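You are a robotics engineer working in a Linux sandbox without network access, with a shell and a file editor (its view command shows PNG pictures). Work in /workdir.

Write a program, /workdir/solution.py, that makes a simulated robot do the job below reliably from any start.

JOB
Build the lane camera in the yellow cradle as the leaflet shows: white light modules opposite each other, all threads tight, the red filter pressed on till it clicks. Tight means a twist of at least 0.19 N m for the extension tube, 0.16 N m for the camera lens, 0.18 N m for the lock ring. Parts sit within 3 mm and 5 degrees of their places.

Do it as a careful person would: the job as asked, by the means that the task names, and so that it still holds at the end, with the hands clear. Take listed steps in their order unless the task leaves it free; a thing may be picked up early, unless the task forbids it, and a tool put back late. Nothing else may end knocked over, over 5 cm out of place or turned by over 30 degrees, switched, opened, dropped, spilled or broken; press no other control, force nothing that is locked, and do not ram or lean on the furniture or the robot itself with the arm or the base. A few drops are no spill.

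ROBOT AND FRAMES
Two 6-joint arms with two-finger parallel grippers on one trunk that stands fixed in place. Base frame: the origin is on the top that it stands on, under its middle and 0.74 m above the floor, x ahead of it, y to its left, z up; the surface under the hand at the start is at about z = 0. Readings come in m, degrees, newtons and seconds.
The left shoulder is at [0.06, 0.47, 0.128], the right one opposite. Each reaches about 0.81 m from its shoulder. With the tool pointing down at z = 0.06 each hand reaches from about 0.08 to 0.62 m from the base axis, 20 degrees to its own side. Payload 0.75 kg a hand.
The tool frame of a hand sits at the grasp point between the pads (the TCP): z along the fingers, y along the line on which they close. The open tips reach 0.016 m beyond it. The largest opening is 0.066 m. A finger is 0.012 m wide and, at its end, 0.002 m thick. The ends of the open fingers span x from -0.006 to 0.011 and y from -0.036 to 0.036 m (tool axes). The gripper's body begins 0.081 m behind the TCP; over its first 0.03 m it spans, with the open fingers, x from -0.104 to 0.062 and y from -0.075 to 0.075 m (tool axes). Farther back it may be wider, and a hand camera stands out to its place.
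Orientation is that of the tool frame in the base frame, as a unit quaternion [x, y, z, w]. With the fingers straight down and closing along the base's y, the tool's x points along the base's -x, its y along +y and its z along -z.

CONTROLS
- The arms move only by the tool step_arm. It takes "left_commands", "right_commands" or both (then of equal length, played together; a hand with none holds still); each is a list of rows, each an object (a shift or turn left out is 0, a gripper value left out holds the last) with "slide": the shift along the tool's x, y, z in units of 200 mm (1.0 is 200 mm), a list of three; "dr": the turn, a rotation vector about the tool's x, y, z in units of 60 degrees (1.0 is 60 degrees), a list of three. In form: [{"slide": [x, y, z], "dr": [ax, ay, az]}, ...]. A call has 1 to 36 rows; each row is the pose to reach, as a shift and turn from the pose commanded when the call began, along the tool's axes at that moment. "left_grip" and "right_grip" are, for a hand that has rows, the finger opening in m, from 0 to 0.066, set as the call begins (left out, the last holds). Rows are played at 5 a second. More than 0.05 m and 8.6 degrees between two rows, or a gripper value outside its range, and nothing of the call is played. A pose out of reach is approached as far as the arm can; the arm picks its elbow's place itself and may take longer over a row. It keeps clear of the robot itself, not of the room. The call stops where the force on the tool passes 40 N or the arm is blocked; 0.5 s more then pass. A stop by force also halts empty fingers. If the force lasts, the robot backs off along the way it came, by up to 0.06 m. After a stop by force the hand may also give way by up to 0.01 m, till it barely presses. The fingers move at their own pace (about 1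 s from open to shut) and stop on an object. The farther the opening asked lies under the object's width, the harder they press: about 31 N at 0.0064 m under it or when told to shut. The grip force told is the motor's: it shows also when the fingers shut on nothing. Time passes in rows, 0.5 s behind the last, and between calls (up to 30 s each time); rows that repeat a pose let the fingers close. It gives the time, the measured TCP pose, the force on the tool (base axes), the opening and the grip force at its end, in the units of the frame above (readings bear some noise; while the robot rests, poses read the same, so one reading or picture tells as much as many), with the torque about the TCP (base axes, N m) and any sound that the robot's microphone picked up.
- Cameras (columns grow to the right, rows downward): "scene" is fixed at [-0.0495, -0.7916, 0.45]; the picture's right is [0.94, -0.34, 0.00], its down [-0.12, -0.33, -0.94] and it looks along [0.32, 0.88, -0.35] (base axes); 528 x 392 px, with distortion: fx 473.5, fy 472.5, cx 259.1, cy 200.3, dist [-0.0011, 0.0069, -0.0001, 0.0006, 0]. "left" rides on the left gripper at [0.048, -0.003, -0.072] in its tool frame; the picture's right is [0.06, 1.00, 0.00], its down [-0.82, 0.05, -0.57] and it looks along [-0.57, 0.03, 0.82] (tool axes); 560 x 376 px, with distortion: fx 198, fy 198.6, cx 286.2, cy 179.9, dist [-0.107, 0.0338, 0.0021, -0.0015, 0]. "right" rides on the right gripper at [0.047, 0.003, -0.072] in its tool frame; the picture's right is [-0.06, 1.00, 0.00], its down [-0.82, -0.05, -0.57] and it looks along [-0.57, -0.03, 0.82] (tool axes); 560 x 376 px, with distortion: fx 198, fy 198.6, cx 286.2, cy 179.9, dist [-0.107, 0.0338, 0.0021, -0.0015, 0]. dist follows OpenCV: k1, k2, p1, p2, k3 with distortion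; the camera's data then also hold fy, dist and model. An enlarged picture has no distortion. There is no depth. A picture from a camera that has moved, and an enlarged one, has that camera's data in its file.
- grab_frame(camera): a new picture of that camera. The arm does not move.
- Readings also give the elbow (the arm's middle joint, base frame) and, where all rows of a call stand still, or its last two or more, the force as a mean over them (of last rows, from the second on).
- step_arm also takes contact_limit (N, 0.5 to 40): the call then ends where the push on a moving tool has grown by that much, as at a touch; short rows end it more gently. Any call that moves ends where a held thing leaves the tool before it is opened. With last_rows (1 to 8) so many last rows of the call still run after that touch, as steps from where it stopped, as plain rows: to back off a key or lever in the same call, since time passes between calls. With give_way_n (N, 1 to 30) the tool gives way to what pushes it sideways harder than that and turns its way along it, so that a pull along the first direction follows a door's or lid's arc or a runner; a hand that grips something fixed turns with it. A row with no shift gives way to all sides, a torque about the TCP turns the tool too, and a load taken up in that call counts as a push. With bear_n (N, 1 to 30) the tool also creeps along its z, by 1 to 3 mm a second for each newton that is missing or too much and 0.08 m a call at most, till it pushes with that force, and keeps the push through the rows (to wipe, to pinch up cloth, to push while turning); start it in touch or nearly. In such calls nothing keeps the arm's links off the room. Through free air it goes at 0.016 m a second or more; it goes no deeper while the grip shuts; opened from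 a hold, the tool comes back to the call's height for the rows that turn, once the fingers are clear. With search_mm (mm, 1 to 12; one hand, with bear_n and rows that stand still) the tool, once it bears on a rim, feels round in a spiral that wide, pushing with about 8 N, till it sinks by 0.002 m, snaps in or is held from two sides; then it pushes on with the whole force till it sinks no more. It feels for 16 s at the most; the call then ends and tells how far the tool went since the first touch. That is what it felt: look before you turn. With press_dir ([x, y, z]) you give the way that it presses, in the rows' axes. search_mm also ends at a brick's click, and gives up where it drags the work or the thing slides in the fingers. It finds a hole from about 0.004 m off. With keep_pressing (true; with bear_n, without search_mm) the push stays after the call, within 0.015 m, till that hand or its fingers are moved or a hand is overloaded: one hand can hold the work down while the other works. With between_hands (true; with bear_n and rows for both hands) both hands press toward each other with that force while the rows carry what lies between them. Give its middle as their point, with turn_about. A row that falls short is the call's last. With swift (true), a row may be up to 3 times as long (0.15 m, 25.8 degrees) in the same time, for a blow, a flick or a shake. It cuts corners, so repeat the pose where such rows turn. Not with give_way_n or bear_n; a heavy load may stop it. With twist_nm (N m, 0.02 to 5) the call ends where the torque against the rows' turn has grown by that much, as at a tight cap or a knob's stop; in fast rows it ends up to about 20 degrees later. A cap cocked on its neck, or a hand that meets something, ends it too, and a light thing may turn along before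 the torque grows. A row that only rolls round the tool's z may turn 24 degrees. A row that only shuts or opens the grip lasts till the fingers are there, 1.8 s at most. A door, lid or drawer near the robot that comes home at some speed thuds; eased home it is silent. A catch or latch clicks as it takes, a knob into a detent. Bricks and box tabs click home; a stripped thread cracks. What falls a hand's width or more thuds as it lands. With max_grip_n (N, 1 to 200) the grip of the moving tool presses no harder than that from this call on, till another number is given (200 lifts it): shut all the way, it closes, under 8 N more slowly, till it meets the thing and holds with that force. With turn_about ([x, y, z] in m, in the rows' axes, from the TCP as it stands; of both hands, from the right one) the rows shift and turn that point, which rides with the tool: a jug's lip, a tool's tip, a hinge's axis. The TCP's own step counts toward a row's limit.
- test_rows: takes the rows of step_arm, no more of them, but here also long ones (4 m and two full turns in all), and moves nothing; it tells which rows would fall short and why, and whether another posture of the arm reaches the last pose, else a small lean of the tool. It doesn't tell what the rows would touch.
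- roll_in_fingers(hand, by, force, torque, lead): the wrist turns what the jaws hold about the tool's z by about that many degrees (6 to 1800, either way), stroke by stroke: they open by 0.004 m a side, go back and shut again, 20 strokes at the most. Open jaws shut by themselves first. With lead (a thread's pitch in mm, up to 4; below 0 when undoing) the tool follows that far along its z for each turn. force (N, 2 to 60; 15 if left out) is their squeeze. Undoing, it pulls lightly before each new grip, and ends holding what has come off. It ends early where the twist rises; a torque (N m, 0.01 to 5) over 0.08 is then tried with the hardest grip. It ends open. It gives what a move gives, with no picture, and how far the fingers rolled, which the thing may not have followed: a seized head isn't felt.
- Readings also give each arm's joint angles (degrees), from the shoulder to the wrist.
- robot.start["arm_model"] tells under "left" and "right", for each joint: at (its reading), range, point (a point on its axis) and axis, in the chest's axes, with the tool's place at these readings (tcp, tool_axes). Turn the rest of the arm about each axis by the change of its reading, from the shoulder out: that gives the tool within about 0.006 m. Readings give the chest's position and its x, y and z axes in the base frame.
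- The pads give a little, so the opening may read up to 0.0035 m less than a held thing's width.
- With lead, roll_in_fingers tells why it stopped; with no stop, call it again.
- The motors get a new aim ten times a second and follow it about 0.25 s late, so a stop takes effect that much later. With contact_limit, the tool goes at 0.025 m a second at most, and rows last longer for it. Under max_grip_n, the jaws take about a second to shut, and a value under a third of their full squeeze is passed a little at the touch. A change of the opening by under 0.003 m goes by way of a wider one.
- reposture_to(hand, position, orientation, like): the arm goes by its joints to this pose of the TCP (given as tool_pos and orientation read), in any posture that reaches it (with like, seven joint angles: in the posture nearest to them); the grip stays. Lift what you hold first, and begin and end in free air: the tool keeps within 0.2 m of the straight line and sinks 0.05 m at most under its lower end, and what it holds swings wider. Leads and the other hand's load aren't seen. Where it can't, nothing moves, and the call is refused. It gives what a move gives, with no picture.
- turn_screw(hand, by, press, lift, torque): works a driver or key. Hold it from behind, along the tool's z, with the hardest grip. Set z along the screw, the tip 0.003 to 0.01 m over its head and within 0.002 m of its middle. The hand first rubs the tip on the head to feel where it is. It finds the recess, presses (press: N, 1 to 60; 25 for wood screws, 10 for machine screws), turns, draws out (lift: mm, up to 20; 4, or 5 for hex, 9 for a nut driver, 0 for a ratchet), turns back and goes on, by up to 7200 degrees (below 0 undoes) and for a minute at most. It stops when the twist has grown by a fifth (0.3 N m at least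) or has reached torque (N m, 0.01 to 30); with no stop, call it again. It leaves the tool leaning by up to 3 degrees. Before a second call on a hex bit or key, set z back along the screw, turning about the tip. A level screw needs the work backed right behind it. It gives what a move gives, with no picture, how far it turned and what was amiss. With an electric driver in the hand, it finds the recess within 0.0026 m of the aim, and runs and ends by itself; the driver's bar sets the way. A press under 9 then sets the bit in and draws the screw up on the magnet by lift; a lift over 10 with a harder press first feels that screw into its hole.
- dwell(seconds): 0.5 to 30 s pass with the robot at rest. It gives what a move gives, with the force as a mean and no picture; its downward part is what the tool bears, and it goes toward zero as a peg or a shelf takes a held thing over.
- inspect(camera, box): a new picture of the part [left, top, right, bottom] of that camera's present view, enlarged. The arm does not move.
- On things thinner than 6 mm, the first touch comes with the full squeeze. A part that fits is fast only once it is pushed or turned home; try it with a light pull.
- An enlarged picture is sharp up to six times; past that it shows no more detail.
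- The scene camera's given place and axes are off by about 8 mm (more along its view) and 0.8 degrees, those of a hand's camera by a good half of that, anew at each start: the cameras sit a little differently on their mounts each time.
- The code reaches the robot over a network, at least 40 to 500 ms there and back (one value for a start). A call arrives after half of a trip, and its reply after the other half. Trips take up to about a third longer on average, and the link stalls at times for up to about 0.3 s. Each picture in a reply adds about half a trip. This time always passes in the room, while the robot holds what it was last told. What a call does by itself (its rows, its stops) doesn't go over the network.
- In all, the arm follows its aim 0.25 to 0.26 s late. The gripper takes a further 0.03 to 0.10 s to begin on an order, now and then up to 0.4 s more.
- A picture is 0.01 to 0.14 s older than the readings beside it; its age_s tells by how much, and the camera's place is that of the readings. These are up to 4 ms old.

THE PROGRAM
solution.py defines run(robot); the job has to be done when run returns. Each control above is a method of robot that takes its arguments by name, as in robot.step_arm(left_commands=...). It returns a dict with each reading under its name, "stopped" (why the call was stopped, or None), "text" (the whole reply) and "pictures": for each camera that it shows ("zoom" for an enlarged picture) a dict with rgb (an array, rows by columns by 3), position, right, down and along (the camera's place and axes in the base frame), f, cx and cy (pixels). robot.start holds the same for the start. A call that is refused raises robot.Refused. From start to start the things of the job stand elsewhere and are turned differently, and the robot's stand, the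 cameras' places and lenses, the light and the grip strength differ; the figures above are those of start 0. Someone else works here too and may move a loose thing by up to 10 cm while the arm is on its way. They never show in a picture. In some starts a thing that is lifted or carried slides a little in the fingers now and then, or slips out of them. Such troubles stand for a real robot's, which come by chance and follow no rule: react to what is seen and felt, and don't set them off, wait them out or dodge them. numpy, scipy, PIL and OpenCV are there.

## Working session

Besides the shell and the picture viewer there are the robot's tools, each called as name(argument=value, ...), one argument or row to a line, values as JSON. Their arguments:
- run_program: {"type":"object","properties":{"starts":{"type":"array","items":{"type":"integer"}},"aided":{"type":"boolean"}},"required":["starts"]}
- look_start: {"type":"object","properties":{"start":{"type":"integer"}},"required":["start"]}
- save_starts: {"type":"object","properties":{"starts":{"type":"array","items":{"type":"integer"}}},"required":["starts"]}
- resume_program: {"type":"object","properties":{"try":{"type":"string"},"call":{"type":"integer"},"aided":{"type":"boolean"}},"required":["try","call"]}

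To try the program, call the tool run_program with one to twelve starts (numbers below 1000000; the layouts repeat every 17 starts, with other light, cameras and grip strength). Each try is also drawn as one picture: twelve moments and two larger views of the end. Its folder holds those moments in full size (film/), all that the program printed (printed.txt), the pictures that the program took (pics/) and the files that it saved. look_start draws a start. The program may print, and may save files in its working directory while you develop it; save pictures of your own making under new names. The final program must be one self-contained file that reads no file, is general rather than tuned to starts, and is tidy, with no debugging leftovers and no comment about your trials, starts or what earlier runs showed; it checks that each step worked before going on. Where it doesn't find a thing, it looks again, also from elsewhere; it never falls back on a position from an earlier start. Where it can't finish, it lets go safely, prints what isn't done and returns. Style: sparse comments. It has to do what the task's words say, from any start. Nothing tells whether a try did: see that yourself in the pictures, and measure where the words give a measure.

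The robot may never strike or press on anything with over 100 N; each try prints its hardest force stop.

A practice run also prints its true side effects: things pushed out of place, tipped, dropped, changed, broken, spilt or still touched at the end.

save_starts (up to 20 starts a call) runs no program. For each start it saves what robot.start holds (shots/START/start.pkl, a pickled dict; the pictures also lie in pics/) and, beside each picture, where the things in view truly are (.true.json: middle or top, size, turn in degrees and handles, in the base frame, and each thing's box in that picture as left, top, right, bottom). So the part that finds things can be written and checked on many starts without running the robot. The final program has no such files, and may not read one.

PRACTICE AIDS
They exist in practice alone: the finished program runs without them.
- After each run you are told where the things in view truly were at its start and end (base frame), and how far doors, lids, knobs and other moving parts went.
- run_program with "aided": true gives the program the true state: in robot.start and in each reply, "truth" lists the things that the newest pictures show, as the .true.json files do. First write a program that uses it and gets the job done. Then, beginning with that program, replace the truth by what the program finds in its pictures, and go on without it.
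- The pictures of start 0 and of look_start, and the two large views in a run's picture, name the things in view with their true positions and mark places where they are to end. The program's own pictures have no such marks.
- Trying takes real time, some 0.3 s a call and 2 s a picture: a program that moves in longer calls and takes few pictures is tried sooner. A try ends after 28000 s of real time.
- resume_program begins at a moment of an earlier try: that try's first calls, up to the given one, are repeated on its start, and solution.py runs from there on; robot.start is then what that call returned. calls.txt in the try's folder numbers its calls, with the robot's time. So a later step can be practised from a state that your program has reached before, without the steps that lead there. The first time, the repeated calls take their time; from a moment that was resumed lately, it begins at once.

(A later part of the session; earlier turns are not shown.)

run_program(
  starts=[0,3,14],
  aided=true,
)

```text
start 0: the program ran to its end; ended at 27 s after 27 calls; force stops 0; side effects: none; picture: runs/005_start0/film.png
truly, at the start (base frame, m): camera body middle [0.483, 0.348, 0.026], turned 133.0 degrees; ring light housing middle [0.165, 0.059, 0.014], turned 48.0 degrees; white light module middle [0.241, -0.155, 0.011], turned 133.0 degrees; red light module middle [0.349, -0.285, 0.015], turned 12.0 degrees; red light module middle [0.495, -0.248, 0.011], turned -52.0 degrees; white light module middle [0.427, -0.252, 0.011], turned 177.0 degrees; red light module middle [0.466, -0.293, 0.011], turned -37.0 degrees; window cover middle [0.364, -0.118, 0.008], turned -109.0 degrees; extension tube middle [0.276, 0.398, 0.012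], turned -90.0 degrees; camera lens middle [0.414, 0.133, 0.044], turned 90.0 degrees; lock ring middle [0.139, 0.306, 0.007], turned -162.0 degrees; red filter middle [0.368, 0.388, 0.009], turned -73.0 degrees; leaflet middle [0.584, 0.04, 0.133], turned -91.0 degrees; module holder middle [0.3, -0.26, 0.005], turned -90.0 degrees; optics holder middle [0.32, 0.28, 0.005], turned -90.0 degrees; brass datum pin middle [0.354, -0.436, 0.041], turned -90.0 degrees
truly, at the end (base frame, m): camera body middle [0.483, 0.348, 0.026], turned 133.0 degrees; ring light housing middle [0.165, 0.059, 0.014], turned 48.0 degrees; white light module middle [0.241, -0.155, 0.011], turned 133.0 degrees; red light module middle [0.349, -0.285, 0.015], turned 12.0 degrees; red light module middle [0.495, -0.248, 0.011], turned -52.0 degrees; white light module middle [0.427, -0.252, 0.011], turned 177.0 degrees; red light module middle [0.145, -0.22, 0.011], turned 122.0 degrees; red light module middle [0.466, -0.293, 0.011], turned -37.0 degrees; window cover middle [0.364, -0.118, 0.008], turned -109.0 degrees; extension tube middle [0.276, 0.398, 0.012], turned -90.0 degrees; camera lens middle [0.414, 0.133, 0.044], turned 90.0 degrees; lock ring middle [0.139, 0.306, 0.007], turned -162.0 degrees; red filter middle [0.368, 0.388, 0.009], turned -73.0 degrees; steel nest pin middle [0.246, -0.436, 0.041], turned -90.0 degrees; optics holder middle [0.32, 0.28, 0.005], turned -90.0 degrees; steel nest pin middle [0.3, -0.436, 0.041], turned -90.0 degrees

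start 3: the program ran to its end; ended at 27 s after 27 calls; force stops 0; side effects: none; picture: runs/005_start3/film.png
truly, at the start (base frame, m): camera body middle [0.258, 0.193, 0.026], turned 5.0 degrees; ring light housing middle [0.197, -0.05, 0.014], turned -92.0 degrees; white light module middle [0.132, -0.221, 0.011], turned 133.0 degrees; red light module middle [0.403, -0.167, 0.011], turned 83.0 degrees; white light module middle [0.095, -0.09, 0.011], turned -47.0 degrees; red light module middle [0.12, 0.057, 0.011], turned 165.0 degrees; red light module middle [0.375, 0.089, 0.011], turned 147.0 degrees; window cover middle [0.335, -0.068, 0.008], turned -87.0 degrees; extension tube middle [0.148, 0.158, 0.012], turned -98.0 degrees; camera lens middle [0.242, 0.372, 0.024], turned -141.0 degrees; red filter middle [0.264, 0.262, 0.009], turned -169.0 degrees; steel nest pin middle [0.304, -0.494, 0.041], turned -90.0 degrees; brass datum pin middle [0.304, -0.386, 0.041], turned -90.0 degrees; steel nest pin middle [0.25, -0.494, 0.041], turned -90.0 degrees; steel nest pin middle [0.25, -0.44, 0.041], turned -90.0 degrees; pin holder middle [0.25, -0.44, 0.009], turned -90.0 degrees
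truly, at the end (base frame, m): camera body middle [0.258, 0.193, 0.026], turned 5.0 degrees; ring light housing middle [0.197, -0.05, 0.014], turned -92.0 degrees; white light module middle [0.132, -0.221, 0.011], turned 133.0 degrees; red light module middle [0.081, 0.056, 0.011], turned 91.0 degrees; red light module middle [0.403, -0.167, 0.011], turned 83.0 degrees; white light module middle [0.095, -0.09, 0.011], turned -47.0 degrees; red light module middle [0.12, 0.057, 0.011], turned 165.0 degrees; red light module middle [0.375, 0.089, 0.011], turned 147.0 degrees; window cover middle [0.335, -0.068, 0.008], turned -87.0 degrees; extension tube middle [0.148, 0.158, 0.012], turned -98.0 degrees; camera lens middle [0.242, 0.372, 0.024], turned -141.0 degrees; lock ring middle [0.078, 0.154, 0.007], turned 128.0 degrees; red filter middle [0.264, 0.262, 0.009], turned -169.0 degrees; steel nest pin middle [0.196, -0.386, 0.041], turned -90.0 degrees; steel nest pin middle [0.25, -0.386, 0.041], turned -90.0 degrees; brass datum pin middle [0.304, -0.386, 0.041], turned -90.0 degrees

start 14: the program ran to its end; ended at 31 s after 27 calls; force stops 0; side effects: none; picture: runs/005_start14/film.png
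truly, at the start (base frame, m): camera body middle [0.111, 0.001, 0.026], turned 35.0 degrees; ring light housing middle [0.229, -0.152, 0.014], turned -100.0 degrees; white light module middle [0.248, 0.001, 0.011], turned -89.0 degrees; red light module middle [0.394, -0.392, 0.011], turned -146.0 degrees; red light module middle [0.419, 0.078, 0.011], turned 78.0 degrees; white light module middle [0.202, 0.071, 0.011], turned 105.0 degrees; red light module middle [0.081, -0.269, 0.011], turned 175.0 degrees; red light module middle [0.324, -0.417, 0.011], turned -62.0 degrees; window cover middle [0.37, -0.174, 0.008], turned 97.0 degrees; extension tube middle [0.109, 0.161, 0.012], turned -53.0 degrees; camera lens middle [0.495, 0.226, 0.02], turned -117.0 degrees; lock ring middle [0.277, 0.092, 0.007], turned -162.0 degrees; red filter middle [0.59, 0.19, 0.009], turned 8.0 degrees; optics holder middle [0.283, 0.229, 0.005], turned -58.0 degrees; leaflet middle [0.561, -0.102, 0.133], turned -90.0 degrees; module holder middle [0.3, -0.31, 0.005], turned -90.0 degrees
truly, at the end (base frame, m): camera body middle [0.111, 0.001, 0.026], turned 35.0 degrees; ring light housing middle [0.229, -0.152, 0.014], turned -100.0 degrees; white light module middle [0.248, 0.001, 0.011], turned -89.0 degrees; red light module middle [0.394, -0.392, 0.011], turned -146.0 degrees; red light module middle [0.419, 0.078, 0.011], turned 78.0 degrees; white light module middle [0.202, 0.071, 0.011], turned 105.0 degrees; red light module middle [0.081, -0.269, 0.011], turned 175.0 degrees; red light module middle [0.324, -0.417, 0.011], turned -62.0 degrees; window cover middle [0.37, -0.174, 0.008], turned 97.0 degrees; extension tube middle [0.109, 0.161, 0.012],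 turned -53.0 degrees; camera lens middle [0.495, 0.226, 0.02], turned -117.0 degrees; lock ring middle [0.277, 0.092, 0.007], turned -162.0 degrees; red filter middle [0.59, 0.19, 0.009], turned 8.0 degrees; module holder middle [0.3, -0.31, 0.005], turned -90.0 degrees; optics holder middle [0.283, 0.229, 0.005], turned -58.0 degrees; steel nest pin middle [0.246, -0.486, 0.041], turned -90.0 degrees
```

```bash
cd /workdir; ls runs runs/005*
```

```text
runs:
002_start0
003_start9
004_start0
005_start0
005_start14
005_start3

runs/005_start0:
calls.txt
data.pkl
film
film.png
pics
printed.txt
solution.py

runs/005_start14:
calls.txt
data.pkl
film
film.png
pics
printed.txt
solution.py

runs/005_start3:
calls.txt
data.pkl
film
film.png
pics
printed.txt
solution.py
```

run_program(
  starts=[1,2,4,5,6,7,8,9,10,11,12,13],
  aided=true,
)

```text
start 1: the program ran to its end; ended at 23 s after 27 calls; force stops 0; side effects: none; picture: runs/006_start1/film.png
truly, at the start (base frame, m): camera body middle [0.203, 0.154, 0.026], turned -50.0 degrees; ring light housing middle [0.091, -0.152, 0.014], turned 83.0 degrees; white light module middle [0.156, -0.344, 0.011], turned 74.0 degrees; red light module middle [0.105, -0.28, 0.011], turned -26.0 degrees; red light module middle [0.174, 0.033, 0.011], turned -110.0 degrees; white light module middle [0.214, -0.065, 0.011], turned 61.0 degrees; red light module middle [0.438, -0.273, 0.011], turned 133.0 degrees; red light module middle [0.378, -0.223, 0.011], turned 132.0 degrees; window cover middle [0.337, -0.109, 0.008], turned -94.0 degrees; extension tube middle [0.378, 0.042, 0.012], turned -160.0 degrees; camera lens middle [0.383, 0.175, 0.044], turned -66.0 degrees; lock ring middle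 [0.131, -0.024, 0.007], turned -2.0 degrees; red filter middle [0.099, 0.184, 0.009], turned -152.0 degrees; leaflet middle [0.543, 0.027, 0.133], turned -92.0 degrees; module holder middle [0.25, -0.26, 0.005], turned -90.0 degrees; optics holder middle [0.27, 0.28, 0.005], turned -90.0 degrees
truly, at the end (base frame, m): camera body middle [0.203, 0.154, 0.026], turned -50.0 degrees; ring light housing middle [0.091, -0.152, 0.014], turned 83.0 degrees; white light module middle [0.156, -0.344, 0.011], turned 74.0 degrees; red light module middle [0.105, -0.28, 0.011], turned -26.0 degrees; red light module middle [0.174, 0.033, 0.011], turned -110.0 degrees; white light module middle [0.214, -0.065, 0.011], turned 61.0 degrees; red light module middle [0.438, -0.273, 0.011], turned 133.0 degrees; red light module middle [0.378, -0.223, 0.011], turned 132.0 degrees; window cover middle [0.337, -0.109, 0.008], turned -94.0 degrees; extension tube middle [0.378, 0.042, 0.012], turned -160.0 degrees; camera lens middle [0.383, 0.175, 0.044], turned -66.0 degrees; lock ring middle [0.131, -0.024, 0.007], turned -2.0 degrees; red filter middle [0.099, 0.184, 0.009], turned -152.0 degrees; steel nest pin middle [0.196, -0.436, 0.041], turned -90.0 degrees; optics holder middle [0.27, 0.28, 0.005], turned -90.0 degrees; module holder middle [0.25, -0.26, 0.005], turned -90.0 degrees

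start 2: the program ran to its end; ended at 24 s after 27 calls; force stops 0; side effects: none; picture: runs/006_start2/film.png
truly, at the start (base frame, m): camera body middle [0.201, 0.118, 0.026], turned 95.0 degrees; ring light housing middle [0.201, -0.062, 0.014], turned -91.0 degrees; white light module middle [0.572, -0.168, 0.011], turned 53.0 degrees; red light module middle [0.06, -0.067, 0.011], turned -35.0 degrees; red light module middle [0.469, -0.226, 0.011], turned -82.0 degrees; white light module middle [0.434, -0.141, 0.011], turned 124.0 degrees; red light module middle [0.189, -0.192, 0.011], turned 122.0 degrees; red light module middle [0.135, -0.25, 0.011], turned -17.0 degrees; window cover middle [0.399, -0.016, 0.008], turned -140.0 degrees; extension tube middle [0.251, 0.053, 0.013], turned -164.0 degrees; camera lens middle [0.38, 0.166, 0.044], turned -27.0 degrees; lock ring middle [0.274, 0.248, 0.007], turned -84.0 degrees; red filter middle [0.16, 0.329, 0.009], turned 22.0 degrees; module holder middle [0.3, -0.21, 0.005], turned -90.0 degrees; optics holder middle [0.32, 0.33, 0.005], turned -90.0 degrees; leaflet middle [0.59, 0.158, 0.133], turned -90.0 degrees
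truly, at the end (base frame, m): camera body middle [0.201, 0.118, 0.026], turned 95.0 degrees; ring light housing middle [0.201, -0.062, 0.014], turned -91.0 degrees; white light module middle [0.572, -0.168, 0.011], turned 53.0 degrees; red light module middle [0.06, -0.067, 0.011], turned -35.0 degrees; red light module middle [0.469, -0.226, 0.011], turned -82.0 degrees; white light module middle [0.434, -0.141, 0.011], turned 124.0 degrees; red light module middle [0.189, -0.192, 0.011], turned 122.0 degrees; red light module middle [0.135, -0.25, 0.011], turned -17.0 degrees; window cover middle [0.399, -0.016, 0.008], turned -140.0 degrees; extension tube middle [0.251, 0.053, 0.013], turned -164.0 degrees; camera lens middle [0.38, 0.166, 0.044], turned -27.0 degrees; lock ring middle [0.274, 0.248, 0.007], turned -84.0 degrees; red filter middle [0.16, 0.329, 0.009], turned 22.0 degrees; steel nest pin middle [0.246, -0.386, 0.041], turned -90.0 degrees; steel nest pin middle [0.3, -0.386, 0.041], turned -90.0 degrees; optics holder middle [0.32, 0.33, 0.005], turned -90.0 degrees

start 4: the program ran to its end; ended at 25 s after 27 calls; force stops 0; side effects: none; picture: runs/006_start4/film.png
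truly, at the start (base frame, m): camera body middle [0.113, 0.184, 0.026], turned 17.0 degrees; ring light housing middle [0.166, -0.075, 0.014], turned -179.0 degrees; white light module middle [0.422, 0.136, 0.011], turned 81.0 degrees; red light module middle [0.427, -0.063, 0.011], turned -65.0 degrees; red light module middle [0.102, 0.109, 0.011], turned 169.0 degrees; white light module middle [0.385, 0.061, 0.011], turned 97.0 degrees; red light module middle [0.399, -0.294, 0.011], turned -141.0 degrees; red light module middle [0.145, -0.165, 0.011], turned 76.0 degrees; window cover middle [0.332, -0.08, 0.008], turned 99.0 degrees; extension tube middle [0.195, 0.107, 0.012], turned -101.0 degrees; camera lens middle [0.226, 0.038, 0.044], turned -82.0 degrees; lock ring middle [0.282, 0.43, 0.007], turned -13.0 degrees; red filter middle [0.566, 0.363, 0.009], turned -48.0 degrees; module holder middle [0.3, -0.21, 0.005], turned -90.0 degrees; optics holder middle [0.32, 0.33, 0.005], turned -90.0 degrees; leaflet middle [0.573, 0.095, 0.133], turned -96.0 degrees
truly, at the end (base frame, m): camera body middle [0.113, 0.184, 0.026], turned 17.0 degrees; ring light housing middle [0.166, -0.075, 0.014], turned -179.0 degrees; white light module middle [0.422, 0.136, 0.011], turned 81.0 degrees; red light module middle [0.427, -0.063, 0.011], turned -65.0 degrees; red light module middle [0.102, 0.109, 0.011], turned 169.0 degrees; white light module middle [0.385, 0.061, 0.011], turned 97.0 degrees; red light module middle [0.399, -0.294, 0.011], turned -141.0 degrees; red light module middle [0.145, -0.165, 0.011], turned 76.0 degrees; window cover middle [0.332, -0.08, 0.008], turned 99.0 degrees; extension tube middle [0.195, 0.107, 0.012], turned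 -101.0 degrees; camera lens middle [0.226, 0.038, 0.044], turned -82.0 degrees; lock ring middle [0.282, 0.43, 0.007], turned -13.0 degrees; red filter middle [0.566, 0.363, 0.009], turned -48.0 degrees; steel nest pin middle [0.246, -0.386, 0.041], turned -90.0 degrees; steel nest pin middle [0.3, -0.386, 0.041], turned -90.0 degrees; optics holder middle [0.32, 0.33, 0.005], turned -90.0 degrees

start 5: the program ran to its end; ended at 34 s after 27 calls; force stops 0; side effects: none; picture: runs/006_start5/film.png
truly, at the start (base frame, m): camera body middle [0.385, 0.183, 0.026], turned 22.0 degrees; ring light housing middle [0.142, -0.053, 0.014], turned -91.0 degrees; white light module middle [0.034, -0.109, 0.011], turned 146.0 degrees; red light module middle [0.368, -0.243, 0.011], turned -78.0 degrees; red light module middle [0.109, -0.284, 0.011], turned 135.0 degrees; white light module middle [0.335, 0.098, 0.011], turned 40.0 degrees; red light module middle [0.415, -0.273, 0.011], turned 38.0 degrees; red light module middle [0.261, -0.372, 0.011], turned -171.0 degrees; window cover middle [0.339, -0.101, 0.008], turned -86.0 degrees; extension tube middle [0.252, 0.384, 0.012], turned 104.0 degrees; camera lens middle [0.268, 0.154, 0.044], turned -151.0 degrees; lock ring middle [0.096, 0.115, 0.007], turned -22.0 degrees; red filter middle [0.348, 0.013, 0.009], turned 51.0 degrees; leaflet middle [0.539, 0.03, 0.133], turned -90.0 degrees; module holder middle [0.25, -0.26, 0.005], turned -90.0 degrees; optics holder middle [0.27, 0.28, 0.005], turned -90.0 degrees
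truly, at the end (base frame, m): camera body middle [0.385, 0.183, 0.026], turned 22.0 degrees; ring light housing middle [0.142, -0.053, 0.014], turned -91.0 degrees; white light module middle [0.034, -0.109, 0.011], turned 146.0 degrees; red light module middle [0.368, -0.243, 0.011], turned -78.0 degrees; red light module middle [0.109, -0.284, 0.011], turned 135.0 degrees; white light module middle [0.335, 0.098, 0.011], turned 40.0 degrees; red light module middle [0.415, -0.273, 0.011], turned 38.0 degrees; red light module middle [0.261, -0.372, 0.011], turned -171.0 degrees; window cover middle [0.339, -0.101, 0.008], turned -86.0 degrees; extension tube middle [0.252, 0.384, 0.012], turned 104.0 degrees; camera lens middle [0.268, 0.154, 0.044], turned -151.0 degrees; lock ring middle [0.096, 0.115, 0.007], turned -22.0 degrees; red filter middle [0.348, 0.013, 0.009], turned 51.0 degrees; steel nest pin middle [0.196, -0.436, 0.041], turned -90.0 degrees; module holder middle [0.25, -0.26, 0.005], turned -90.0 degrees; steel nest pin middle [0.25, -0.436, 0.041], turned -90.0 degrees

start 6: the program ran to its end; ended at 30 s after 27 calls; force stops 0; side effects: none; picture: runs/006_start6/film.png
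truly, at the start (base frame, m): camera body middle [0.215, 0.107, 0.026], turned -89.0 degrees; ring light housing middle [0.112, 0.171, 0.014], turned 6.0 degrees; white light module middle [0.11, 0.055, 0.011], turned -51.0 degrees; red light module middle [0.452, 0.024, 0.011], turned -88.0 degrees; red light module middle [0.122, -0.095, 0.011], turned -124.0 degrees; white light module middle [0.216, 0.167, 0.011], turned 137.0 degrees; red light module middle [0.189, -0.123, 0.011], turned 97.0 degrees; red light module middle [0.268, 0.378, 0.011], turned 55.0 degrees; window cover middle [0.398, 0.122, 0.008], turned 94.0 degrees; extension tube middle [0.393, 0.459, 0.012], turned -108.0 degrees; camera lens middle [0.172, 0.284, 0.044], turned -97.0 degrees; lock ring middle [0.302, 0.173, 0.007], turned -91.0 degrees; red filter middle [0.239, 0.226, 0.009], turned 43.0 degrees; nest base middle [0.31, -0.5, 0.024], turned -90.0 degrees; leaflet middle [0.589, -0.5, 0.133], turned -90.0 degrees; steel nest pin middle [0.354, -0.294, 0.041], turned -90.0 degrees
truly, at the end (base frame, m): camera body middle [0.215, 0.107, 0.026], turned -89.0 degrees; ring light housing middle [0.112, 0.171, 0.014], turned 6.0 degrees; white light module middle [0.11, 0.055, 0.011], turned -51.0 degrees; red light module middle [0.452, 0.024, 0.011], turned -88.0 degrees; red light module middle [0.122, -0.095, 0.011], turned -124.0 degrees; white light module middle [0.216, 0.167, 0.011], turned 137.0 degrees; red light module middle [0.189, -0.123, 0.011], turned 97.0 degrees; red light module middle [0.268, 0.378, 0.011], turned 55.0 degrees; window cover middle [0.398, 0.122, 0.008], turned 94.0 degrees; extension tube middle [0.393, 0.459, 0.012], turned -108.0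 degrees; camera lens middle [0.172, 0.284, 0.044], turned -97.0 degrees; lock ring middle [0.302, 0.173, 0.007], turned -91.0 degrees; red filter middle [0.239, 0.226, 0.009], turned 43.0 degrees; steel nest pin middle [0.246, -0.294, 0.041], turned -90.0 degrees; steel nest pin middle [0.3, -0.294, 0.041], turned -90.0 degrees; steel nest pin middle [0.3, -0.24, 0.041], turned -90.0 degrees

start 7: the program ran to its end; ended at 25 s after 27 calls; force stops 0; side effects: none; picture: runs/006_start7/film.png
truly, at the start (base frame, m): camera body middle [0.277, 0.133, 0.026], turned 127.0 degrees; ring light housing middle [0.196, -0.164, 0.014], turned 6.0 degrees; red light module middle [0.466, -0.166, 0.011], turned 103.0 degrees; red light module middle [0.086, -0.341, 0.011], turned 108.0 degrees; red light module middle [0.075, -0.29, 0.011], turned -32.0 degrees; red light module middle [0.167, -0.315, 0.011], turned 158.0 degrees; window cover middle [0.356, -0.154, 0.008], turned 51.0 degrees; extension tube middle [0.382, 0.127, 0.012], turned 62.0 degrees; camera lens middle [0.357, 0.321, 0.044], turned 142.0 degrees; lock ring middle [0.122, -0.045, 0.007], turned -68.0 degrees; red filter middle [0.395, -0.015, 0.009], turned 76.0 degrees; optics holder middle [0.32, 0.23, 0.005], turned -90.0 degrees; module holder middle [0.3, -0.31, 0.005], turned -90.0 degrees; leaflet middle [0.596, -0.015, 0.133], turned -89.0 degrees; brass datum pin middle [0.354, -0.486, 0.041], turned -90.0 degrees; steel nest pin middle [0.3, -0.486, 0.041], turned -90.0 degrees
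truly, at the end (base frame, m): camera body middle [0.277, 0.133, 0.026], turned 127.0 degrees; ring light housing middle [0.196, -0.164, 0.014], turned 6.0 degrees; white light module middle [0.187, 0.016, 0.011], turned -14.0 degrees; red light module middle [0.466, -0.166, 0.011], turned 103.0 degrees; red light module middle [0.086, -0.341, 0.011], turned 108.0 degrees; white light module middle [0.191, -0.031, 0.011], turned 134.0 degrees; red light module middle [0.075, -0.29, 0.011], turned -32.0 degrees; red light module middle [0.167, -0.315, 0.011], turned 158.0 degrees; window cover middle [0.356, -0.154, 0.008], turned 51.0 degrees; extension tube middle [0.382, 0.127, 0.012], turned 62.0 degrees; camera lens middle [0.357, 0.321, 0.044], turned 142.0 degrees; lock ring middle [0.122, -0.045, 0.007], turned -68.0 degrees; red filter middle [0.395, -0.015, 0.009], turned 76.0 degrees; module holder middle [0.3, -0.31, 0.005], turned -90.0 degrees; optics holder middle [0.32, 0.23, 0.005], turned -90.0 degrees; steel nest pin middle [0.246, -0.486, 0.041], turned -90.0 degrees

start 8: the program ran to its end; ended at 28 s after 27 calls; force stops 0; side effects: none; picture: runs/006_start8/film.png
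truly, at the start (base frame, m): camera body middle [0.437, 0.057, 0.026], turned 21.0 degrees; ring light housing middle [0.153, 0.167, 0.014], turned 54.0 degrees; white light module middle [0.133, -0.164, 0.011], turned 176.0 degrees; red light module middle [0.377, -0.29, 0.011], turned -80.0 degrees; red light module middle [0.233, 0.019, 0.011], turned 161.0 degrees; white light module middle [0.19, 0.06, 0.011], turned 8.0 degrees; red light module middle [0.176, -0.27, 0.011], turned 163.0 degrees; red light module middle [0.096, -0.084, 0.011], turned -24.0 degrees; window cover middle [0.328, -0.075, 0.008], turned -94.0 degrees; extension tube middle [0.439, 0.239, 0.012], turned 130.0 degrees; camera lens middle [0.229, 0.409, 0.044], turned -148.0 degrees; lock ring middle [0.302, 0.211, 0.007], turned -74.0 degrees; red filter middle [0.301, 0.391, 0.009], turned 95.0 degrees; module holder middle [0.3, -0.21, 0.005], turned -90.0 degrees; optics holder middle [0.32, 0.33, 0.005], turned -90.0 degrees; leaflet middle [0.589, 0.08, 0.133], turned -90.0 degrees
truly, at the end (base frame, m): camera body middle [0.437, 0.057, 0.026], turned 21.0 degrees; ring light housing middle [0.153, 0.167, 0.014], turned 54.0 degrees; white light module middle [0.133, -0.164, 0.011], turned 176.0 degrees; red light module middle [0.377, -0.29, 0.011], turned -80.0 degrees; red light module middle [0.233, 0.019, 0.011], turned 161.0 degrees; white light module middle [0.19, 0.06, 0.011], turned 8.0 degrees; red light module middle [0.176, -0.27, 0.011], turned 163.0 degrees; red light module middle [0.096, -0.084, 0.011], turned -24.0 degrees; window cover middle [0.328, -0.075, 0.008], turned -94.0 degrees; extension tube middle [0.439, 0.239, 0.012], turned 130.0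 degrees; camera lens middle [0.229, 0.409, 0.044], turned -148.0 degrees; lock ring middle [0.302, 0.211, 0.007], turned -74.0 degrees; red filter middle [0.301, 0.391, 0.009], turned 95.0 degrees; steel nest pin middle [0.246, -0.386, 0.041], turned -90.0 degrees; steel nest pin middle [0.3, -0.386, 0.041], turned -90.0 degrees; steel nest pin middle [0.3, -0.44, 0.041], turned -90.0 degrees

start 9: the program ran to its end; ended at 24 s after 27 calls; force stops 0; side effects: none; picture: runs/006_start9/film.png
truly, at the start (base frame, m): camera body middle [0.404, 0.146, 0.026], turned 34.0 degrees; ring light housing middle [0.144, -0.159, 0.014], turned -48.0 degrees; white light module middle [0.221, -0.052, 0.011], turned -130.0 degrees; red light module middle [0.322, 0.08, 0.011], turned -173.0 degrees; red light module middle [0.434, -0.367, 0.011], turned 172.0 degrees; white light module middle [0.162, -0.34, 0.011], turned 90.0 degrees; red light module middle [0.288, -0.155, 0.011], turned -174.0 degrees; red light module middle [0.508, -0.277, 0.011], turned 50.0 degrees; window cover middle [0.413, -0.155, 0.008], turned -87.0 degrees; extension tube middle [0.311, 0.344, 0.012], turned 47.0 degrees; camera lens middle [0.126, 0.0, 0.044], turned -75.0 degrees; lock ring middle [0.408, 0.022, 0.007], turned -171.0 degrees; red filter middle [0.222, 0.057, 0.009], turned -22.0 degrees; leaflet middle [0.6, -0.001, 0.133], turned -89.0 degrees; optics holder middle [0.32, 0.23, 0.005], turned -90.0 degrees; module holder middle [0.3, -0.31, 0.005], turned -90.0 degrees
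truly, at the end (base frame, m): camera body middle [0.404, 0.146, 0.026], turned 34.0 degrees; ring light housing middle [0.144, -0.159, 0.014], turned -48.0 degrees; white light module middle [0.221, -0.052, 0.011], turned -130.0 degrees; red light module middle [0.322, 0.08, 0.011], turned -173.0 degrees; red light module middle [0.434, -0.367, 0.011], turned 172.0 degrees; white light module middle [0.162, -0.34, 0.011], turned 90.0 degrees; red light module middle [0.288, -0.155, 0.011], turned -174.0 degrees; red light module middle [0.508, -0.277, 0.011], turned 50.0 degrees; window cover middle [0.413, -0.155, 0.008], turned -87.0 degrees; extension tube middle [0.311, 0.344, 0.012], turned 47.0 degrees; camera lens middle [0.126, 0.0, 0.044], turned -75.0 degrees; lock ring middle [0.408, 0.022, 0.007], turned -171.0 degrees; red filter middle [0.222, 0.057, 0.009], turned -22.0 degrees; module holder middle [0.3, -0.31, 0.005], turned -90.0 degrees; optics holder middle [0.32, 0.23, 0.005], turned -90.0 degrees; steel nest pin middle [0.246, -0.486, 0.041], turned -90.0 degrees

start 10: the program ran to its end; ended at 23 s after 27 calls; force stops 0; side effects: none; picture: runs/006_start10/film.png
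truly, at the start (base frame, m): camera body middle [0.247, 0.243, 0.026], turned 45.0 degrees; ring light housing middle [0.119, 0.189, 0.014], turned 66.0 degrees; white light module middle [0.317, -0.114, 0.011], turned -143.0 degrees; red light module middle [0.256, -0.069, 0.011], turned 46.0 degrees; red light module middle [0.445, -0.029, 0.011], turned -118.0 degrees; white light module middle [0.346, -0.316, 0.011], turned 141.0 degrees; red light module middle [0.251, -0.022, 0.011], turned 103.0 degrees; window cover middle [0.405, 0.19, 0.008], turned 11.0 degrees; extension tube middle [0.394, -0.018, 0.012], turned 67.0 degrees; camera lens middle [0.123, 0.338, 0.044], turned -85.0 degrees; lock ring middle [0.189, 0.06, 0.007], turned 85.0 degrees; red filter middle [0.41, 0.089, 0.009], turned -112.0 degrees; module holder middle [0.3, -0.21, 0.005], turned -90.0 degrees; optics holder middle [0.32, 0.33, 0.005], turned -90.0 degrees; leaflet middle [0.589, 0.08, 0.133], turned -90.0 degrees; brass datum pin middle [0.354, -0.386, 0.041], turned -90.0 degrees
truly, at the end (base frame, m): camera body middle [0.247, 0.243, 0.026], turned 45.0 degrees; ring light housing middle [0.119, 0.189, 0.014], turned 66.0 degrees; white light module middle [0.317, -0.114, 0.011], turned -143.0 degrees; red light module middle [0.256, -0.069, 0.011], turned 46.0 degrees; red light module middle [0.445, -0.029, 0.011], turned -118.0 degrees; white light module middle [0.346, -0.316, 0.011], turned 141.0 degrees; red light module middle [0.081, -0.143, 0.011], turned -86.0 degrees; red light module middle [0.251, -0.022, 0.011], turned 103.0 degrees; window cover middle [0.405, 0.19, 0.008], turned 11.0 degrees; extension tube middle [0.394, -0.018, 0.012], turned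 67.0 degrees; camera lens middle [0.123, 0.338, 0.044], turned -85.0 degrees; lock ring middle [0.189, 0.06, 0.007], turned 85.0 degrees; red filter middle [0.41, 0.089, 0.009], turned -112.0 degrees; steel nest pin middle [0.246, -0.386, 0.041], turned -90.0 degrees; steel nest pin middle [0.3, -0.386, 0.041], turned -90.0 degrees; optics holder middle [0.32, 0.33, 0.005], turned -90.0 degrees

start 11: the program ran to its end; ended at 31 s after 27 calls; force stops 0; side effects: none; picture: runs/006_start11/film.png
truly, at the start (base frame, m): camera body middle [0.427, 0.33, 0.026], turned -176.0 degrees; ring light housing middle [0.143, -0.052, 0.014], turned -33.0 degrees; white light module middle [0.379, -0.015, 0.011], turned -163.0 degrees; red light module middle [0.126, -0.221, 0.011], turned -84.0 degrees; red light module middle [0.351, -0.386, 0.011], turned 135.0 degrees; white light module middle [0.405, 0.058, 0.011], turned -174.0 degrees; red light module middle [0.453, -0.324, 0.011], turned 21.0 degrees; red light module middle [0.072, -0.163, 0.011], turned 98.0 degrees; window cover middle [0.39, -0.176, 0.008], turned -163.0 degrees; extension tube middle [0.295, 0.124, 0.012], turned 138.0 degrees; camera lens middle [0.105, 0.112, 0.044], turned 127.0 degrees; lock ring middle [0.351, 0.35, 0.007], turned -73.0 degrees; red filter middle [0.508, 0.23, 0.009], turned -64.0 degrees; module holder middle [0.3, -0.31, 0.005], turned -90.0 degrees; optics holder middle [0.32, 0.23, 0.005], turned -90.0 degrees; leaflet middle [0.591, -0.03, 0.133], turned -88.0 degrees
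truly, at the end (base frame, m): camera body middle [0.427, 0.33, 0.026], turned -176.0 degrees; ring light housing middle [0.143, -0.052, 0.014], turned -33.0 degrees; white light module middle [0.379, -0.015, 0.011], turned -163.0 degrees; red light module middle [0.126, -0.221, 0.011], turned -84.0 degrees; red light module middle [0.351, -0.386, 0.011], turned 135.0 degrees; white light module middle [0.405, 0.058, 0.011], turned -174.0 degrees; red light module middle [0.453, -0.324, 0.011], turned 21.0 degrees; red light module middle [0.072, -0.163, 0.011], turned 98.0 degrees; window cover middle [0.39, -0.176, 0.008], turned -163.0 degrees; extension tube middle [0.295, 0.124, 0.012], turned 138.0 degrees; camera lens middle [0.105, 0.112, 0.044], turned 127.0 degrees; lock ring middle [0.351, 0.35, 0.007], turned -73.0 degrees; red filter middle [0.508, 0.23, 0.009], turned -64.0 degrees; module holder middle [0.3, -0.31, 0.005], turned -90.0 degrees; optics holder middle [0.32, 0.23, 0.005], turned -90.0 degrees; steel nest pin middle [0.246, -0.486, 0.041], turned -90.0 degrees

start 12: the program ran to its end; ended at 31 s after 27 calls; force stops 0; side effects: none; picture: runs/006_start12/film.png
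truly, at the start (base frame, m): camera body middle [0.161, 0.093, 0.026], turned 1.0 degrees; ring light housing middle [0.14, -0.034, 0.014], turned 122.0 degrees; white light module middle [0.491, -0.307, 0.011], turned -44.0 degrees; red light module middle [0.276, -0.174, 0.011], turned -154.0 degrees; red light module middle [0.429, -0.21, 0.011], turned -29.0 degrees; white light module middle [0.437, -0.372, 0.011], turned -60.0 degrees; red light module middle [0.291, -0.111, 0.011], turned 56.0 degrees; red light module middle [0.203, -0.198, 0.011], turned 67.0 degrees; window cover middle [0.391, -0.098, 0.008], turned 91.0 degrees; camera lens middle [0.367, 0.154, 0.044], turned -55.0 degrees; lock ring middle [0.304, 0.402, 0.007], turned 85.0 degrees; red filter middle [0.28, -0.064, 0.009], turned -6.0 degrees; leaflet middle [0.589, 0.058, 0.133], turned -93.0 degrees; module holder middle [0.3, -0.26, 0.005], turned -90.0 degrees; optics holder middle [0.32, 0.28, 0.005], turned -90.0 degrees; steel nest pin middle [0.3, -0.436, 0.041], turned -90.0 degrees
truly, at the end (base frame, m): camera body middle [0.161, 0.093, 0.026], turned 1.0 degrees; ring light housing middle [0.14, -0.034, 0.014], turned 122.0 degrees; white light module middle [0.491, -0.307, 0.011], turned -44.0 degrees; red light module middle [0.276, -0.174, 0.011], turned -154.0 degrees; red light module middle [0.429, -0.21, 0.011], turned -29.0 degrees; white light module middle [0.437, -0.372, 0.011], turned -60.0 degrees; red light module middle [0.291, -0.111, 0.011], turned 56.0 degrees; red light module middle [0.203, -0.198, 0.011], turned 67.0 degrees; window cover middle [0.391, -0.098, 0.008], turned 91.0 degrees; extension tube middle [0.076, 0.128, 0.012], turned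 91.0 degrees; camera lens middle [0.367, 0.154, 0.044], turned -55.0 degrees; lock ring middle [0.304, 0.402, 0.007], turned 85.0 degrees; red filter middle [0.28, -0.064, 0.009], turned -6.0 degrees; steel nest pin middle [0.246, -0.436, 0.041], turned -90.0 degrees; optics holder middle [0.32, 0.28, 0.005], turned -90.0 degrees; module holder middle [0.3, -0.26, 0.005], turned -90.0 degrees

start 13: the program ran to its end; ended at 27 s after 27 calls; force stops 0; side effects: none; picture: runs/006_start13/film.png
truly, at the start (base frame, m): camera body middle [0.101, -0.139, 0.026], turned 82.0 degrees; ring light housing middle [0.134, -0.029, 0.014], turned 174.0 degrees; white light module middle [0.359, -0.352, 0.011], turned -57.0 degrees; red light module middle [0.387, -0.299, 0.011], turned 98.0 degrees; red light module middle [0.028, -0.173, 0.011], turned 8.0 degrees; white light module middle [0.21, -0.155, 0.011], turned -110.0 degrees; red light module middle [0.154, -0.248, 0.011], turned 64.0 degrees; red light module middle [0.21, -0.196, 0.011], turned -104.0 degrees; window cover middle [0.357, -0.177, 0.008], turned 105.0 degrees; extension tube middle [0.257, 0.349, 0.012], turned 32.0 degrees; camera lens middle [0.385, 0.135, 0.044], turned 99.0 degrees; lock ring middle [0.364, 0.042, 0.007], turned -30.0 degrees; red filter middle [0.265, 0.124, 0.009], turned -118.0 degrees; module holder middle [0.25, -0.31, 0.005], turned -90.0 degrees; optics holder middle [0.27, 0.23, 0.005], turned -90.0 degrees; brass datum pin middle [0.304, -0.486, 0.041], turned -90.0 degrees
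truly, at the end (base frame, m): camera body middle [0.101, -0.139, 0.026], turned 82.0 degrees; ring light housing middle [0.134, -0.029, 0.014], turned 174.0 degrees; white light module middle [0.359, -0.352, 0.011], turned -57.0 degrees; red light module middle [0.387, -0.299, 0.011], turned 98.0 degrees; red light module middle [0.028, -0.173, 0.011], turned 8.0 degrees; white light module middle [0.21, -0.155, 0.011], turned -110.0 degrees; red light module middle [0.154, -0.248, 0.011], turned 64.0 degrees; red light module middle [0.21, -0.196, 0.011], turned -104.0 degrees; window cover middle [0.357, -0.177, 0.008], turned 105.0 degrees; extension tube middle [0.257, 0.349, 0.012], turned 32.0 degrees; camera lens middle [0.385, 0.135, 0.044], turned 99.0 degrees; lock ring middle [0.364, 0.042, 0.007], turned -30.0 degrees; red filter middle [0.265, 0.124, 0.009], turned -118.0 degrees; module holder middle [0.25, -0.31, 0.005], turned -90.0 degrees; optics holder middle [0.27, 0.23, 0.005], turned -90.0 degrees; steel nest pin middle [0.196, -0.486, 0.041], turned -90.0 degrees
```

run_program(
  starts=[15,16],
  aided=true,
)

```text
start 15: the program ran to its end; ended at 24 s after 27 calls; force stops 0; side effects: none; picture: runs/007_start15/film.png
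truly, at the start (base frame, m): camera body middle [0.2, -0.033, 0.026], turned 72.0 degrees; ring light housing middle [0.146, -0.152, 0.014], turned 10.0 degrees; red light module middle [0.201, 0.046, 0.011], turned -79.0 degrees; red light module middle [0.196, -0.327, 0.011], turned -31.0 degrees; white light module middle [0.497, -0.212, 0.011], turned -88.0 degrees; red light module middle [0.24, -0.129, 0.011], turned 74.0 degrees; red light module middle [0.421, -0.397, 0.011], turned 17.0 degrees; window cover middle [0.387, -0.108, 0.008], turned -64.0 degrees; extension tube middle [0.112, 0.197, 0.012], turned 60.0 degrees; camera lens middle [0.437, 0.197, 0.02], turned -116.0 degrees; lock ring middle [0.286, 0.171, 0.007], turned -122.0 degrees; red filter middle [0.37, 0.196, 0.009], turned 61.0 degrees; module holder middle [0.3, -0.26, 0.005], turned -90.0 degrees; optics holder middle [0.334, 0.316, 0.005], turned -79.0 degrees; leaflet middle [0.585, 0.066, 0.133], turned -87.0 degrees; steel nest pin middle [0.3, -0.436, 0.041], turned -90.0 degrees
truly, at the end (base frame, m): camera body middle [0.2, -0.033, 0.026], turned 72.0 degrees; ring light housing middle [0.146, -0.152, 0.014], turned 10.0 degrees; white light module middle [0.12, -0.282, 0.011], turned 42.0 degrees; red light module middle [0.201, 0.046, 0.011], turned -79.0 degrees; red light module middle [0.196, -0.327, 0.011], turned -31.0 degrees; white light module middle [0.497, -0.212, 0.011], turned -88.0 degrees; red light module middle [0.24, -0.129, 0.011], turned 74.0 degrees; red light module middle [0.421, -0.397, 0.011], turned 17.0 degrees; window cover middle [0.387, -0.108, 0.008], turned -64.0 degrees; extension tube middle [0.112, 0.197, 0.012], turned 60.0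 degrees; camera lens middle [0.437, 0.197, 0.02], turned -116.0 degrees; lock ring middle [0.286, 0.171, 0.007], turned -122.0 degrees; red filter middle [0.37, 0.196, 0.009], turned 61.0 degrees; steel nest pin middle [0.246, -0.436, 0.041], turned -90.0 degrees; module holder middle [0.3, -0.26, 0.005], turned -90.0 degrees; steel nest pin middle [0.3, -0.436, 0.041], turned -90.0 degrees

start 16: the program ran to its end; ended at 23 s after 27 calls; force stops 0; side effects: none; picture: runs/007_start16/film.png
truly, at the start (base frame, m): camera body middle [0.14, -0.074, 0.026], turned -173.0 degrees; ring light housing middle [0.255, -0.118, 0.014], turned -93.0 degrees; white light module middle [0.42, -0.371, 0.011], turned 54.0 degrees; red light module middle [0.268, -0.364, 0.011], turned 70.0 degrees; red light module middle [0.444, -0.209, 0.011], turned 3.0 degrees; white light module middle [0.097, -0.238, 0.011], turned -112.0 degrees; red light module middle [0.15, -0.143, 0.011], turned -94.0 degrees; red light module middle [0.502, -0.215, 0.011], turned 91.0 degrees; window cover middle [0.391, -0.099, 0.008], turned -102.0 degrees; extension tube middle [0.189, 0.041, 0.012], turned 107.0 degrees; camera lens middle [0.45, 0.313, 0.019], turned 102.0 degrees; lock ring middle [0.417, 0.027, 0.007], turned -84.0 degrees; red filter middle [0.233, 0.199, 0.009], turned 138.0 degrees; module holder middle [0.3, -0.26, 0.005], turned -90.0 degrees; brass datum pin middle [0.354, -0.436, 0.041], turned -90.0 degrees; steel nest pin middle [0.3, -0.436, 0.041], turned -90.0 degrees
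truly, at the end (base frame, m): camera body middle [0.14, -0.074, 0.026], turned -173.0 degrees; ring light housing middle [0.255, -0.118, 0.014], turned -93.0 degrees; white light module middle [0.42, -0.371, 0.011], turned 54.0 degrees; red light module middle [0.268, -0.364, 0.011], turned 70.0 degrees; red light module middle [0.444, -0.209, 0.011], turned 3.0 degrees; white light module middle [0.097, -0.238, 0.011], turned -112.0 degrees; red light module middle [0.15, -0.143, 0.011], turned -94.0 degrees; red light module middle [0.502, -0.215, 0.011], turned 91.0 degrees; window cover middle [0.391, -0.099, 0.008], turned -102.0 degrees; extension tube middle [0.189, 0.041, 0.012], turned 107.0 degrees; camera lens middle [0.45, 0.313, 0.019], turned 102.0 degrees; lock ring middle [0.417, 0.027, 0.007], turned -84.0 degrees; red filter middle [0.233, 0.199, 0.009], turned 138.0 degrees; optics holder middle [0.234, 0.308, 0.005], turned -76.0 degrees; module holder middle [0.3, -0.26, 0.005], turned -90.0 degrees; steel nest pin middle [0.3, -0.436, 0.041], turned -90.0 degrees
```

```bash
cd /workdir; cat > mont.py <<'EOF'
import numpy as np, cv2
def mont(ims, cols, path, scale=1.0, bgr=False):
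    h=max(i.shape[0] for i in ims); w=max(i.shape[1] for i in ims)
    ims=[cv2.copyMakeBorder(i if i.ndim==3 else cv2.cvtColor(i,cv2.COLOR_GRAY2RGB),0,h-i.shape[0],0,w-i.shape[1],cv2.BORDER_CONSTANT) for i in ims]
    while len(ims)%cols: ims.append(ims[0]*0)
    m=np.vstack([np.hstack(ims[i:i+cols]) for i in range(0,len(ims),cols)])
    if scale!=1: m=cv2.resize(m,None,fx=scale,fy=scale,interpolation=cv2.INTER_AREA if scale<1 else cv2.INTER_CUBIC)
    cv2.imwrite(path,m if bgr else m[...,::-1])
EOF
python3 -c "
import pickle
from mont import *
s,o=pickle.load(open('runs/005_start14/data.pkl','rb'))
mont([r['pictures'][h]['rgb'] for _,h,r in o],3,'tmp/a.png')
print([t['name'] for t in o[1][2]['truth']])
"
```

```text
['camera body', 'ring light housing', 'white light module', 'red light module', 'red light module', 'white light module', 'red light module', 'red light module', 'window cover', 'extension tube', 'camera lens', 'lock ring', 'red filter', 'steel nest pin', 'optics holder', 'brass datum pin']
```

View /workdir/tmp/a.png

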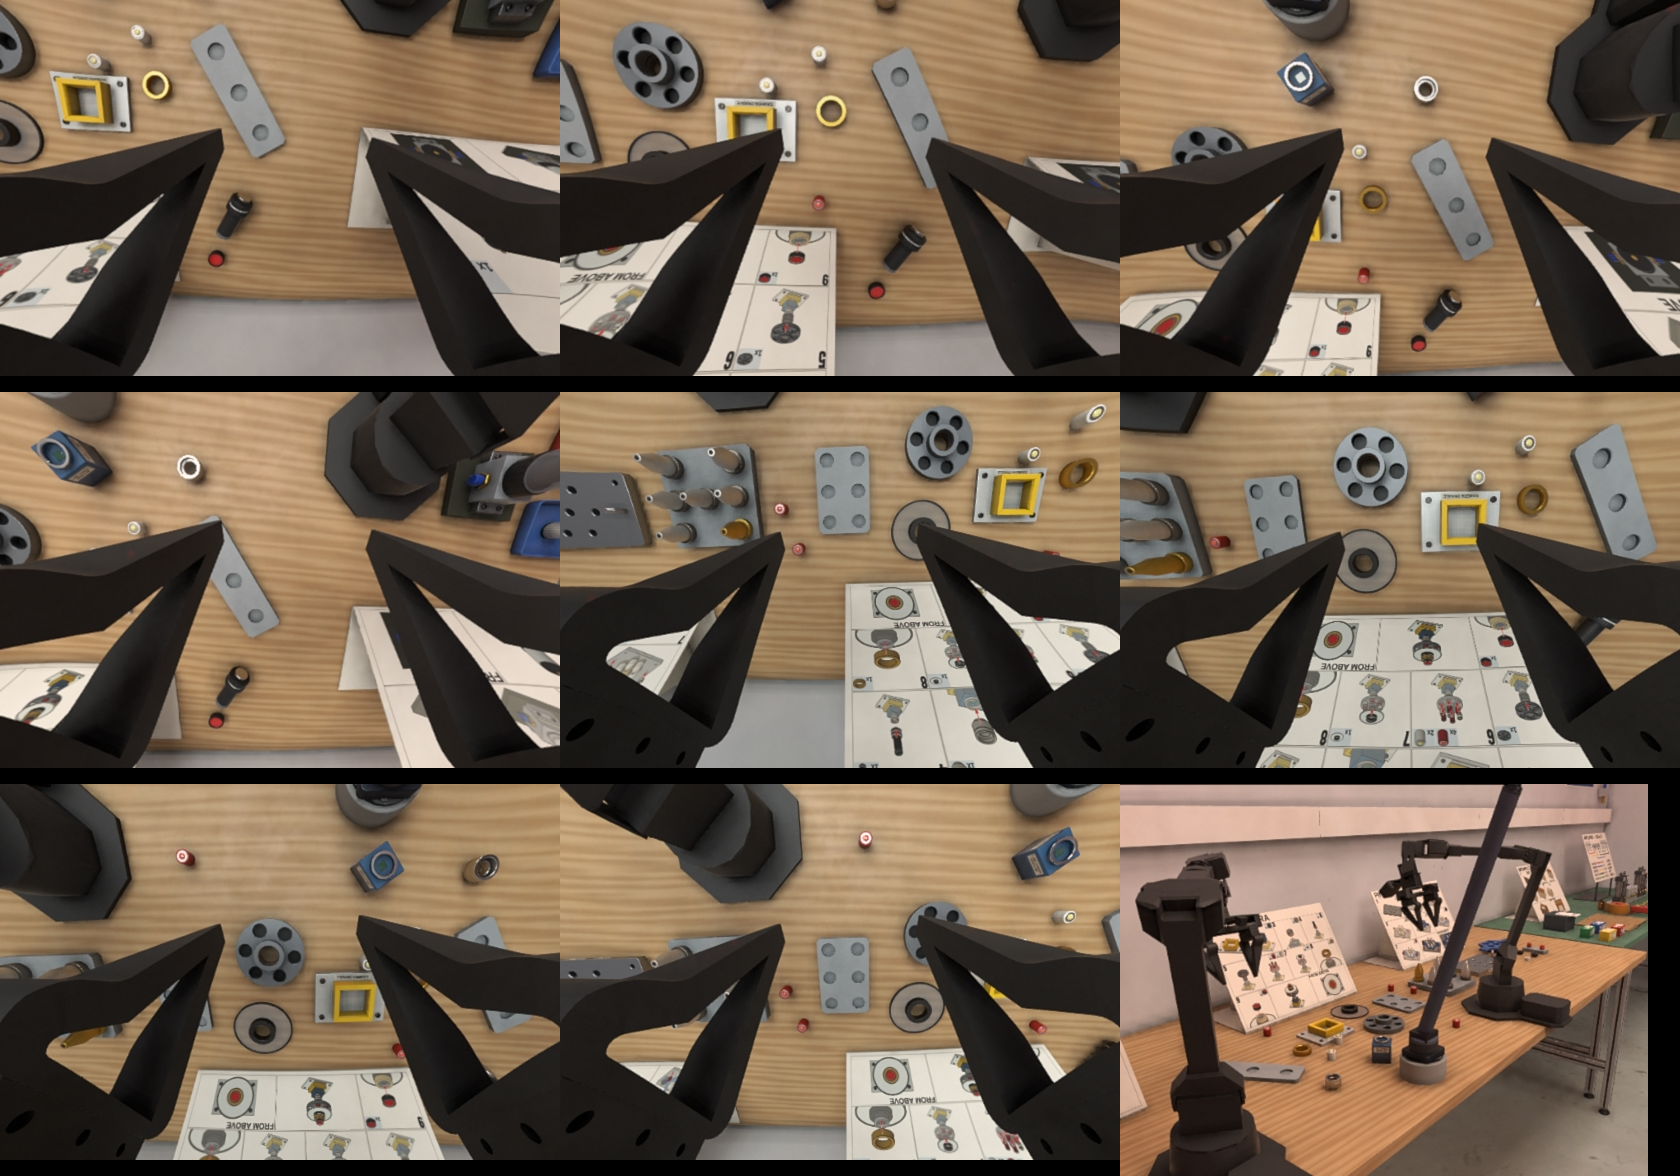

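```bash
cd /workdir; cat > solution.py <<'EOF'
import numpy as np, cv2, time, pickle
from scipy.spatial.transform import Rotation as Rot
D=Rot.from_quat([0,1,0,0])
def proj(p,X):
    R=np.array([p['right'],p['down'],p['along']]); c=(np.atleast_2d(X)-p['position'])@R.T
    K=np.array([[p['f'],0,p['cx']],[0,p.get('fy',p['f']),p['cy']],[0,0,1.]])
    return cv2.projectPoints(c,np.zeros(3),np.zeros(3),K,np.array(p.get('dist',np.zeros(5)),float))[0].reshape(-1,2), c[:,2]
def run(robot):
    out=[]
    things={}
    for t in robot.start['truth']:
        if t['name'] in ('camera body','ring light housing','white light module','red light module','window cover','extension tube','camera lens','lock ring','red filter'):
            things.setdefault(t['name'],t)
    things['cradle']={'centre':[0.30,-0.02,0.015],'size':[0.12,0.12,0.03],'foot_top_z':[0,0.03]}
    for h,s in (('left',1),('right',-1)):
        robot.reposture_to(hand=h, position=[0.3,0.42*s,0.25], orientation=[0,1,0,0])
    for h,s in (('left',1),('right',-1)):
        for n,t in things.items():
            c=np.array(t['centre'])
            if (c[1]>-0.01)!=(s>0): continue
            sh=np.array([0.06,0.47*s,0]); az=np.degrees(np.arctan2(*(c-sh)[1::-1]))
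            u=np.array([np.cos(np.radians(az)),np.sin(np.radians(az)),0])
            for back,z in ((0.02,max(0.10,t['foot_top_z'][1]+0.05)),(0.14,0.13)):
                p=c-back*u; p[2]=z
                try:
                    r=robot.reposture_to(hand=h, position=list(p+[0,0,0.04]), orientation=list((Rot.from_euler('z',az,degrees=True)*D).as_quat()))
                    r=robot.step_arm(**{h+'_commands':[{'slide':[0,0,0.2]}]})
                except robot.Refused as e:
                    print(h,p,e); continue
                r=robot.grab_frame(camera=h); pic=r['pictures'][h]
                uv,d=proj(pic,c); w=max(32,198*(np.linalg.norm(t['size'])*0.5+0.012)/d[0])
                box=[uv[0,0]-w*1.49,uv[0,1]-w,uv[0,0]+w*1.49,uv[0,1]+w]
                box=[int(max(0,box[0])),int(max(0,box[1])),int(min(560,box[2])),int(min(376,box[3]))]
                z=robot.inspect(camera=h,box=box)
                out.append((n,h,r,z,box))
        robot.reposture_to(hand=h, position=[0.3,0.42*s,0.25], orientation=[0,1,0,0])
    pickle.dump((robot.start,out),open('data.pkl','wb'))
EOF
```

```text
(no output)
```

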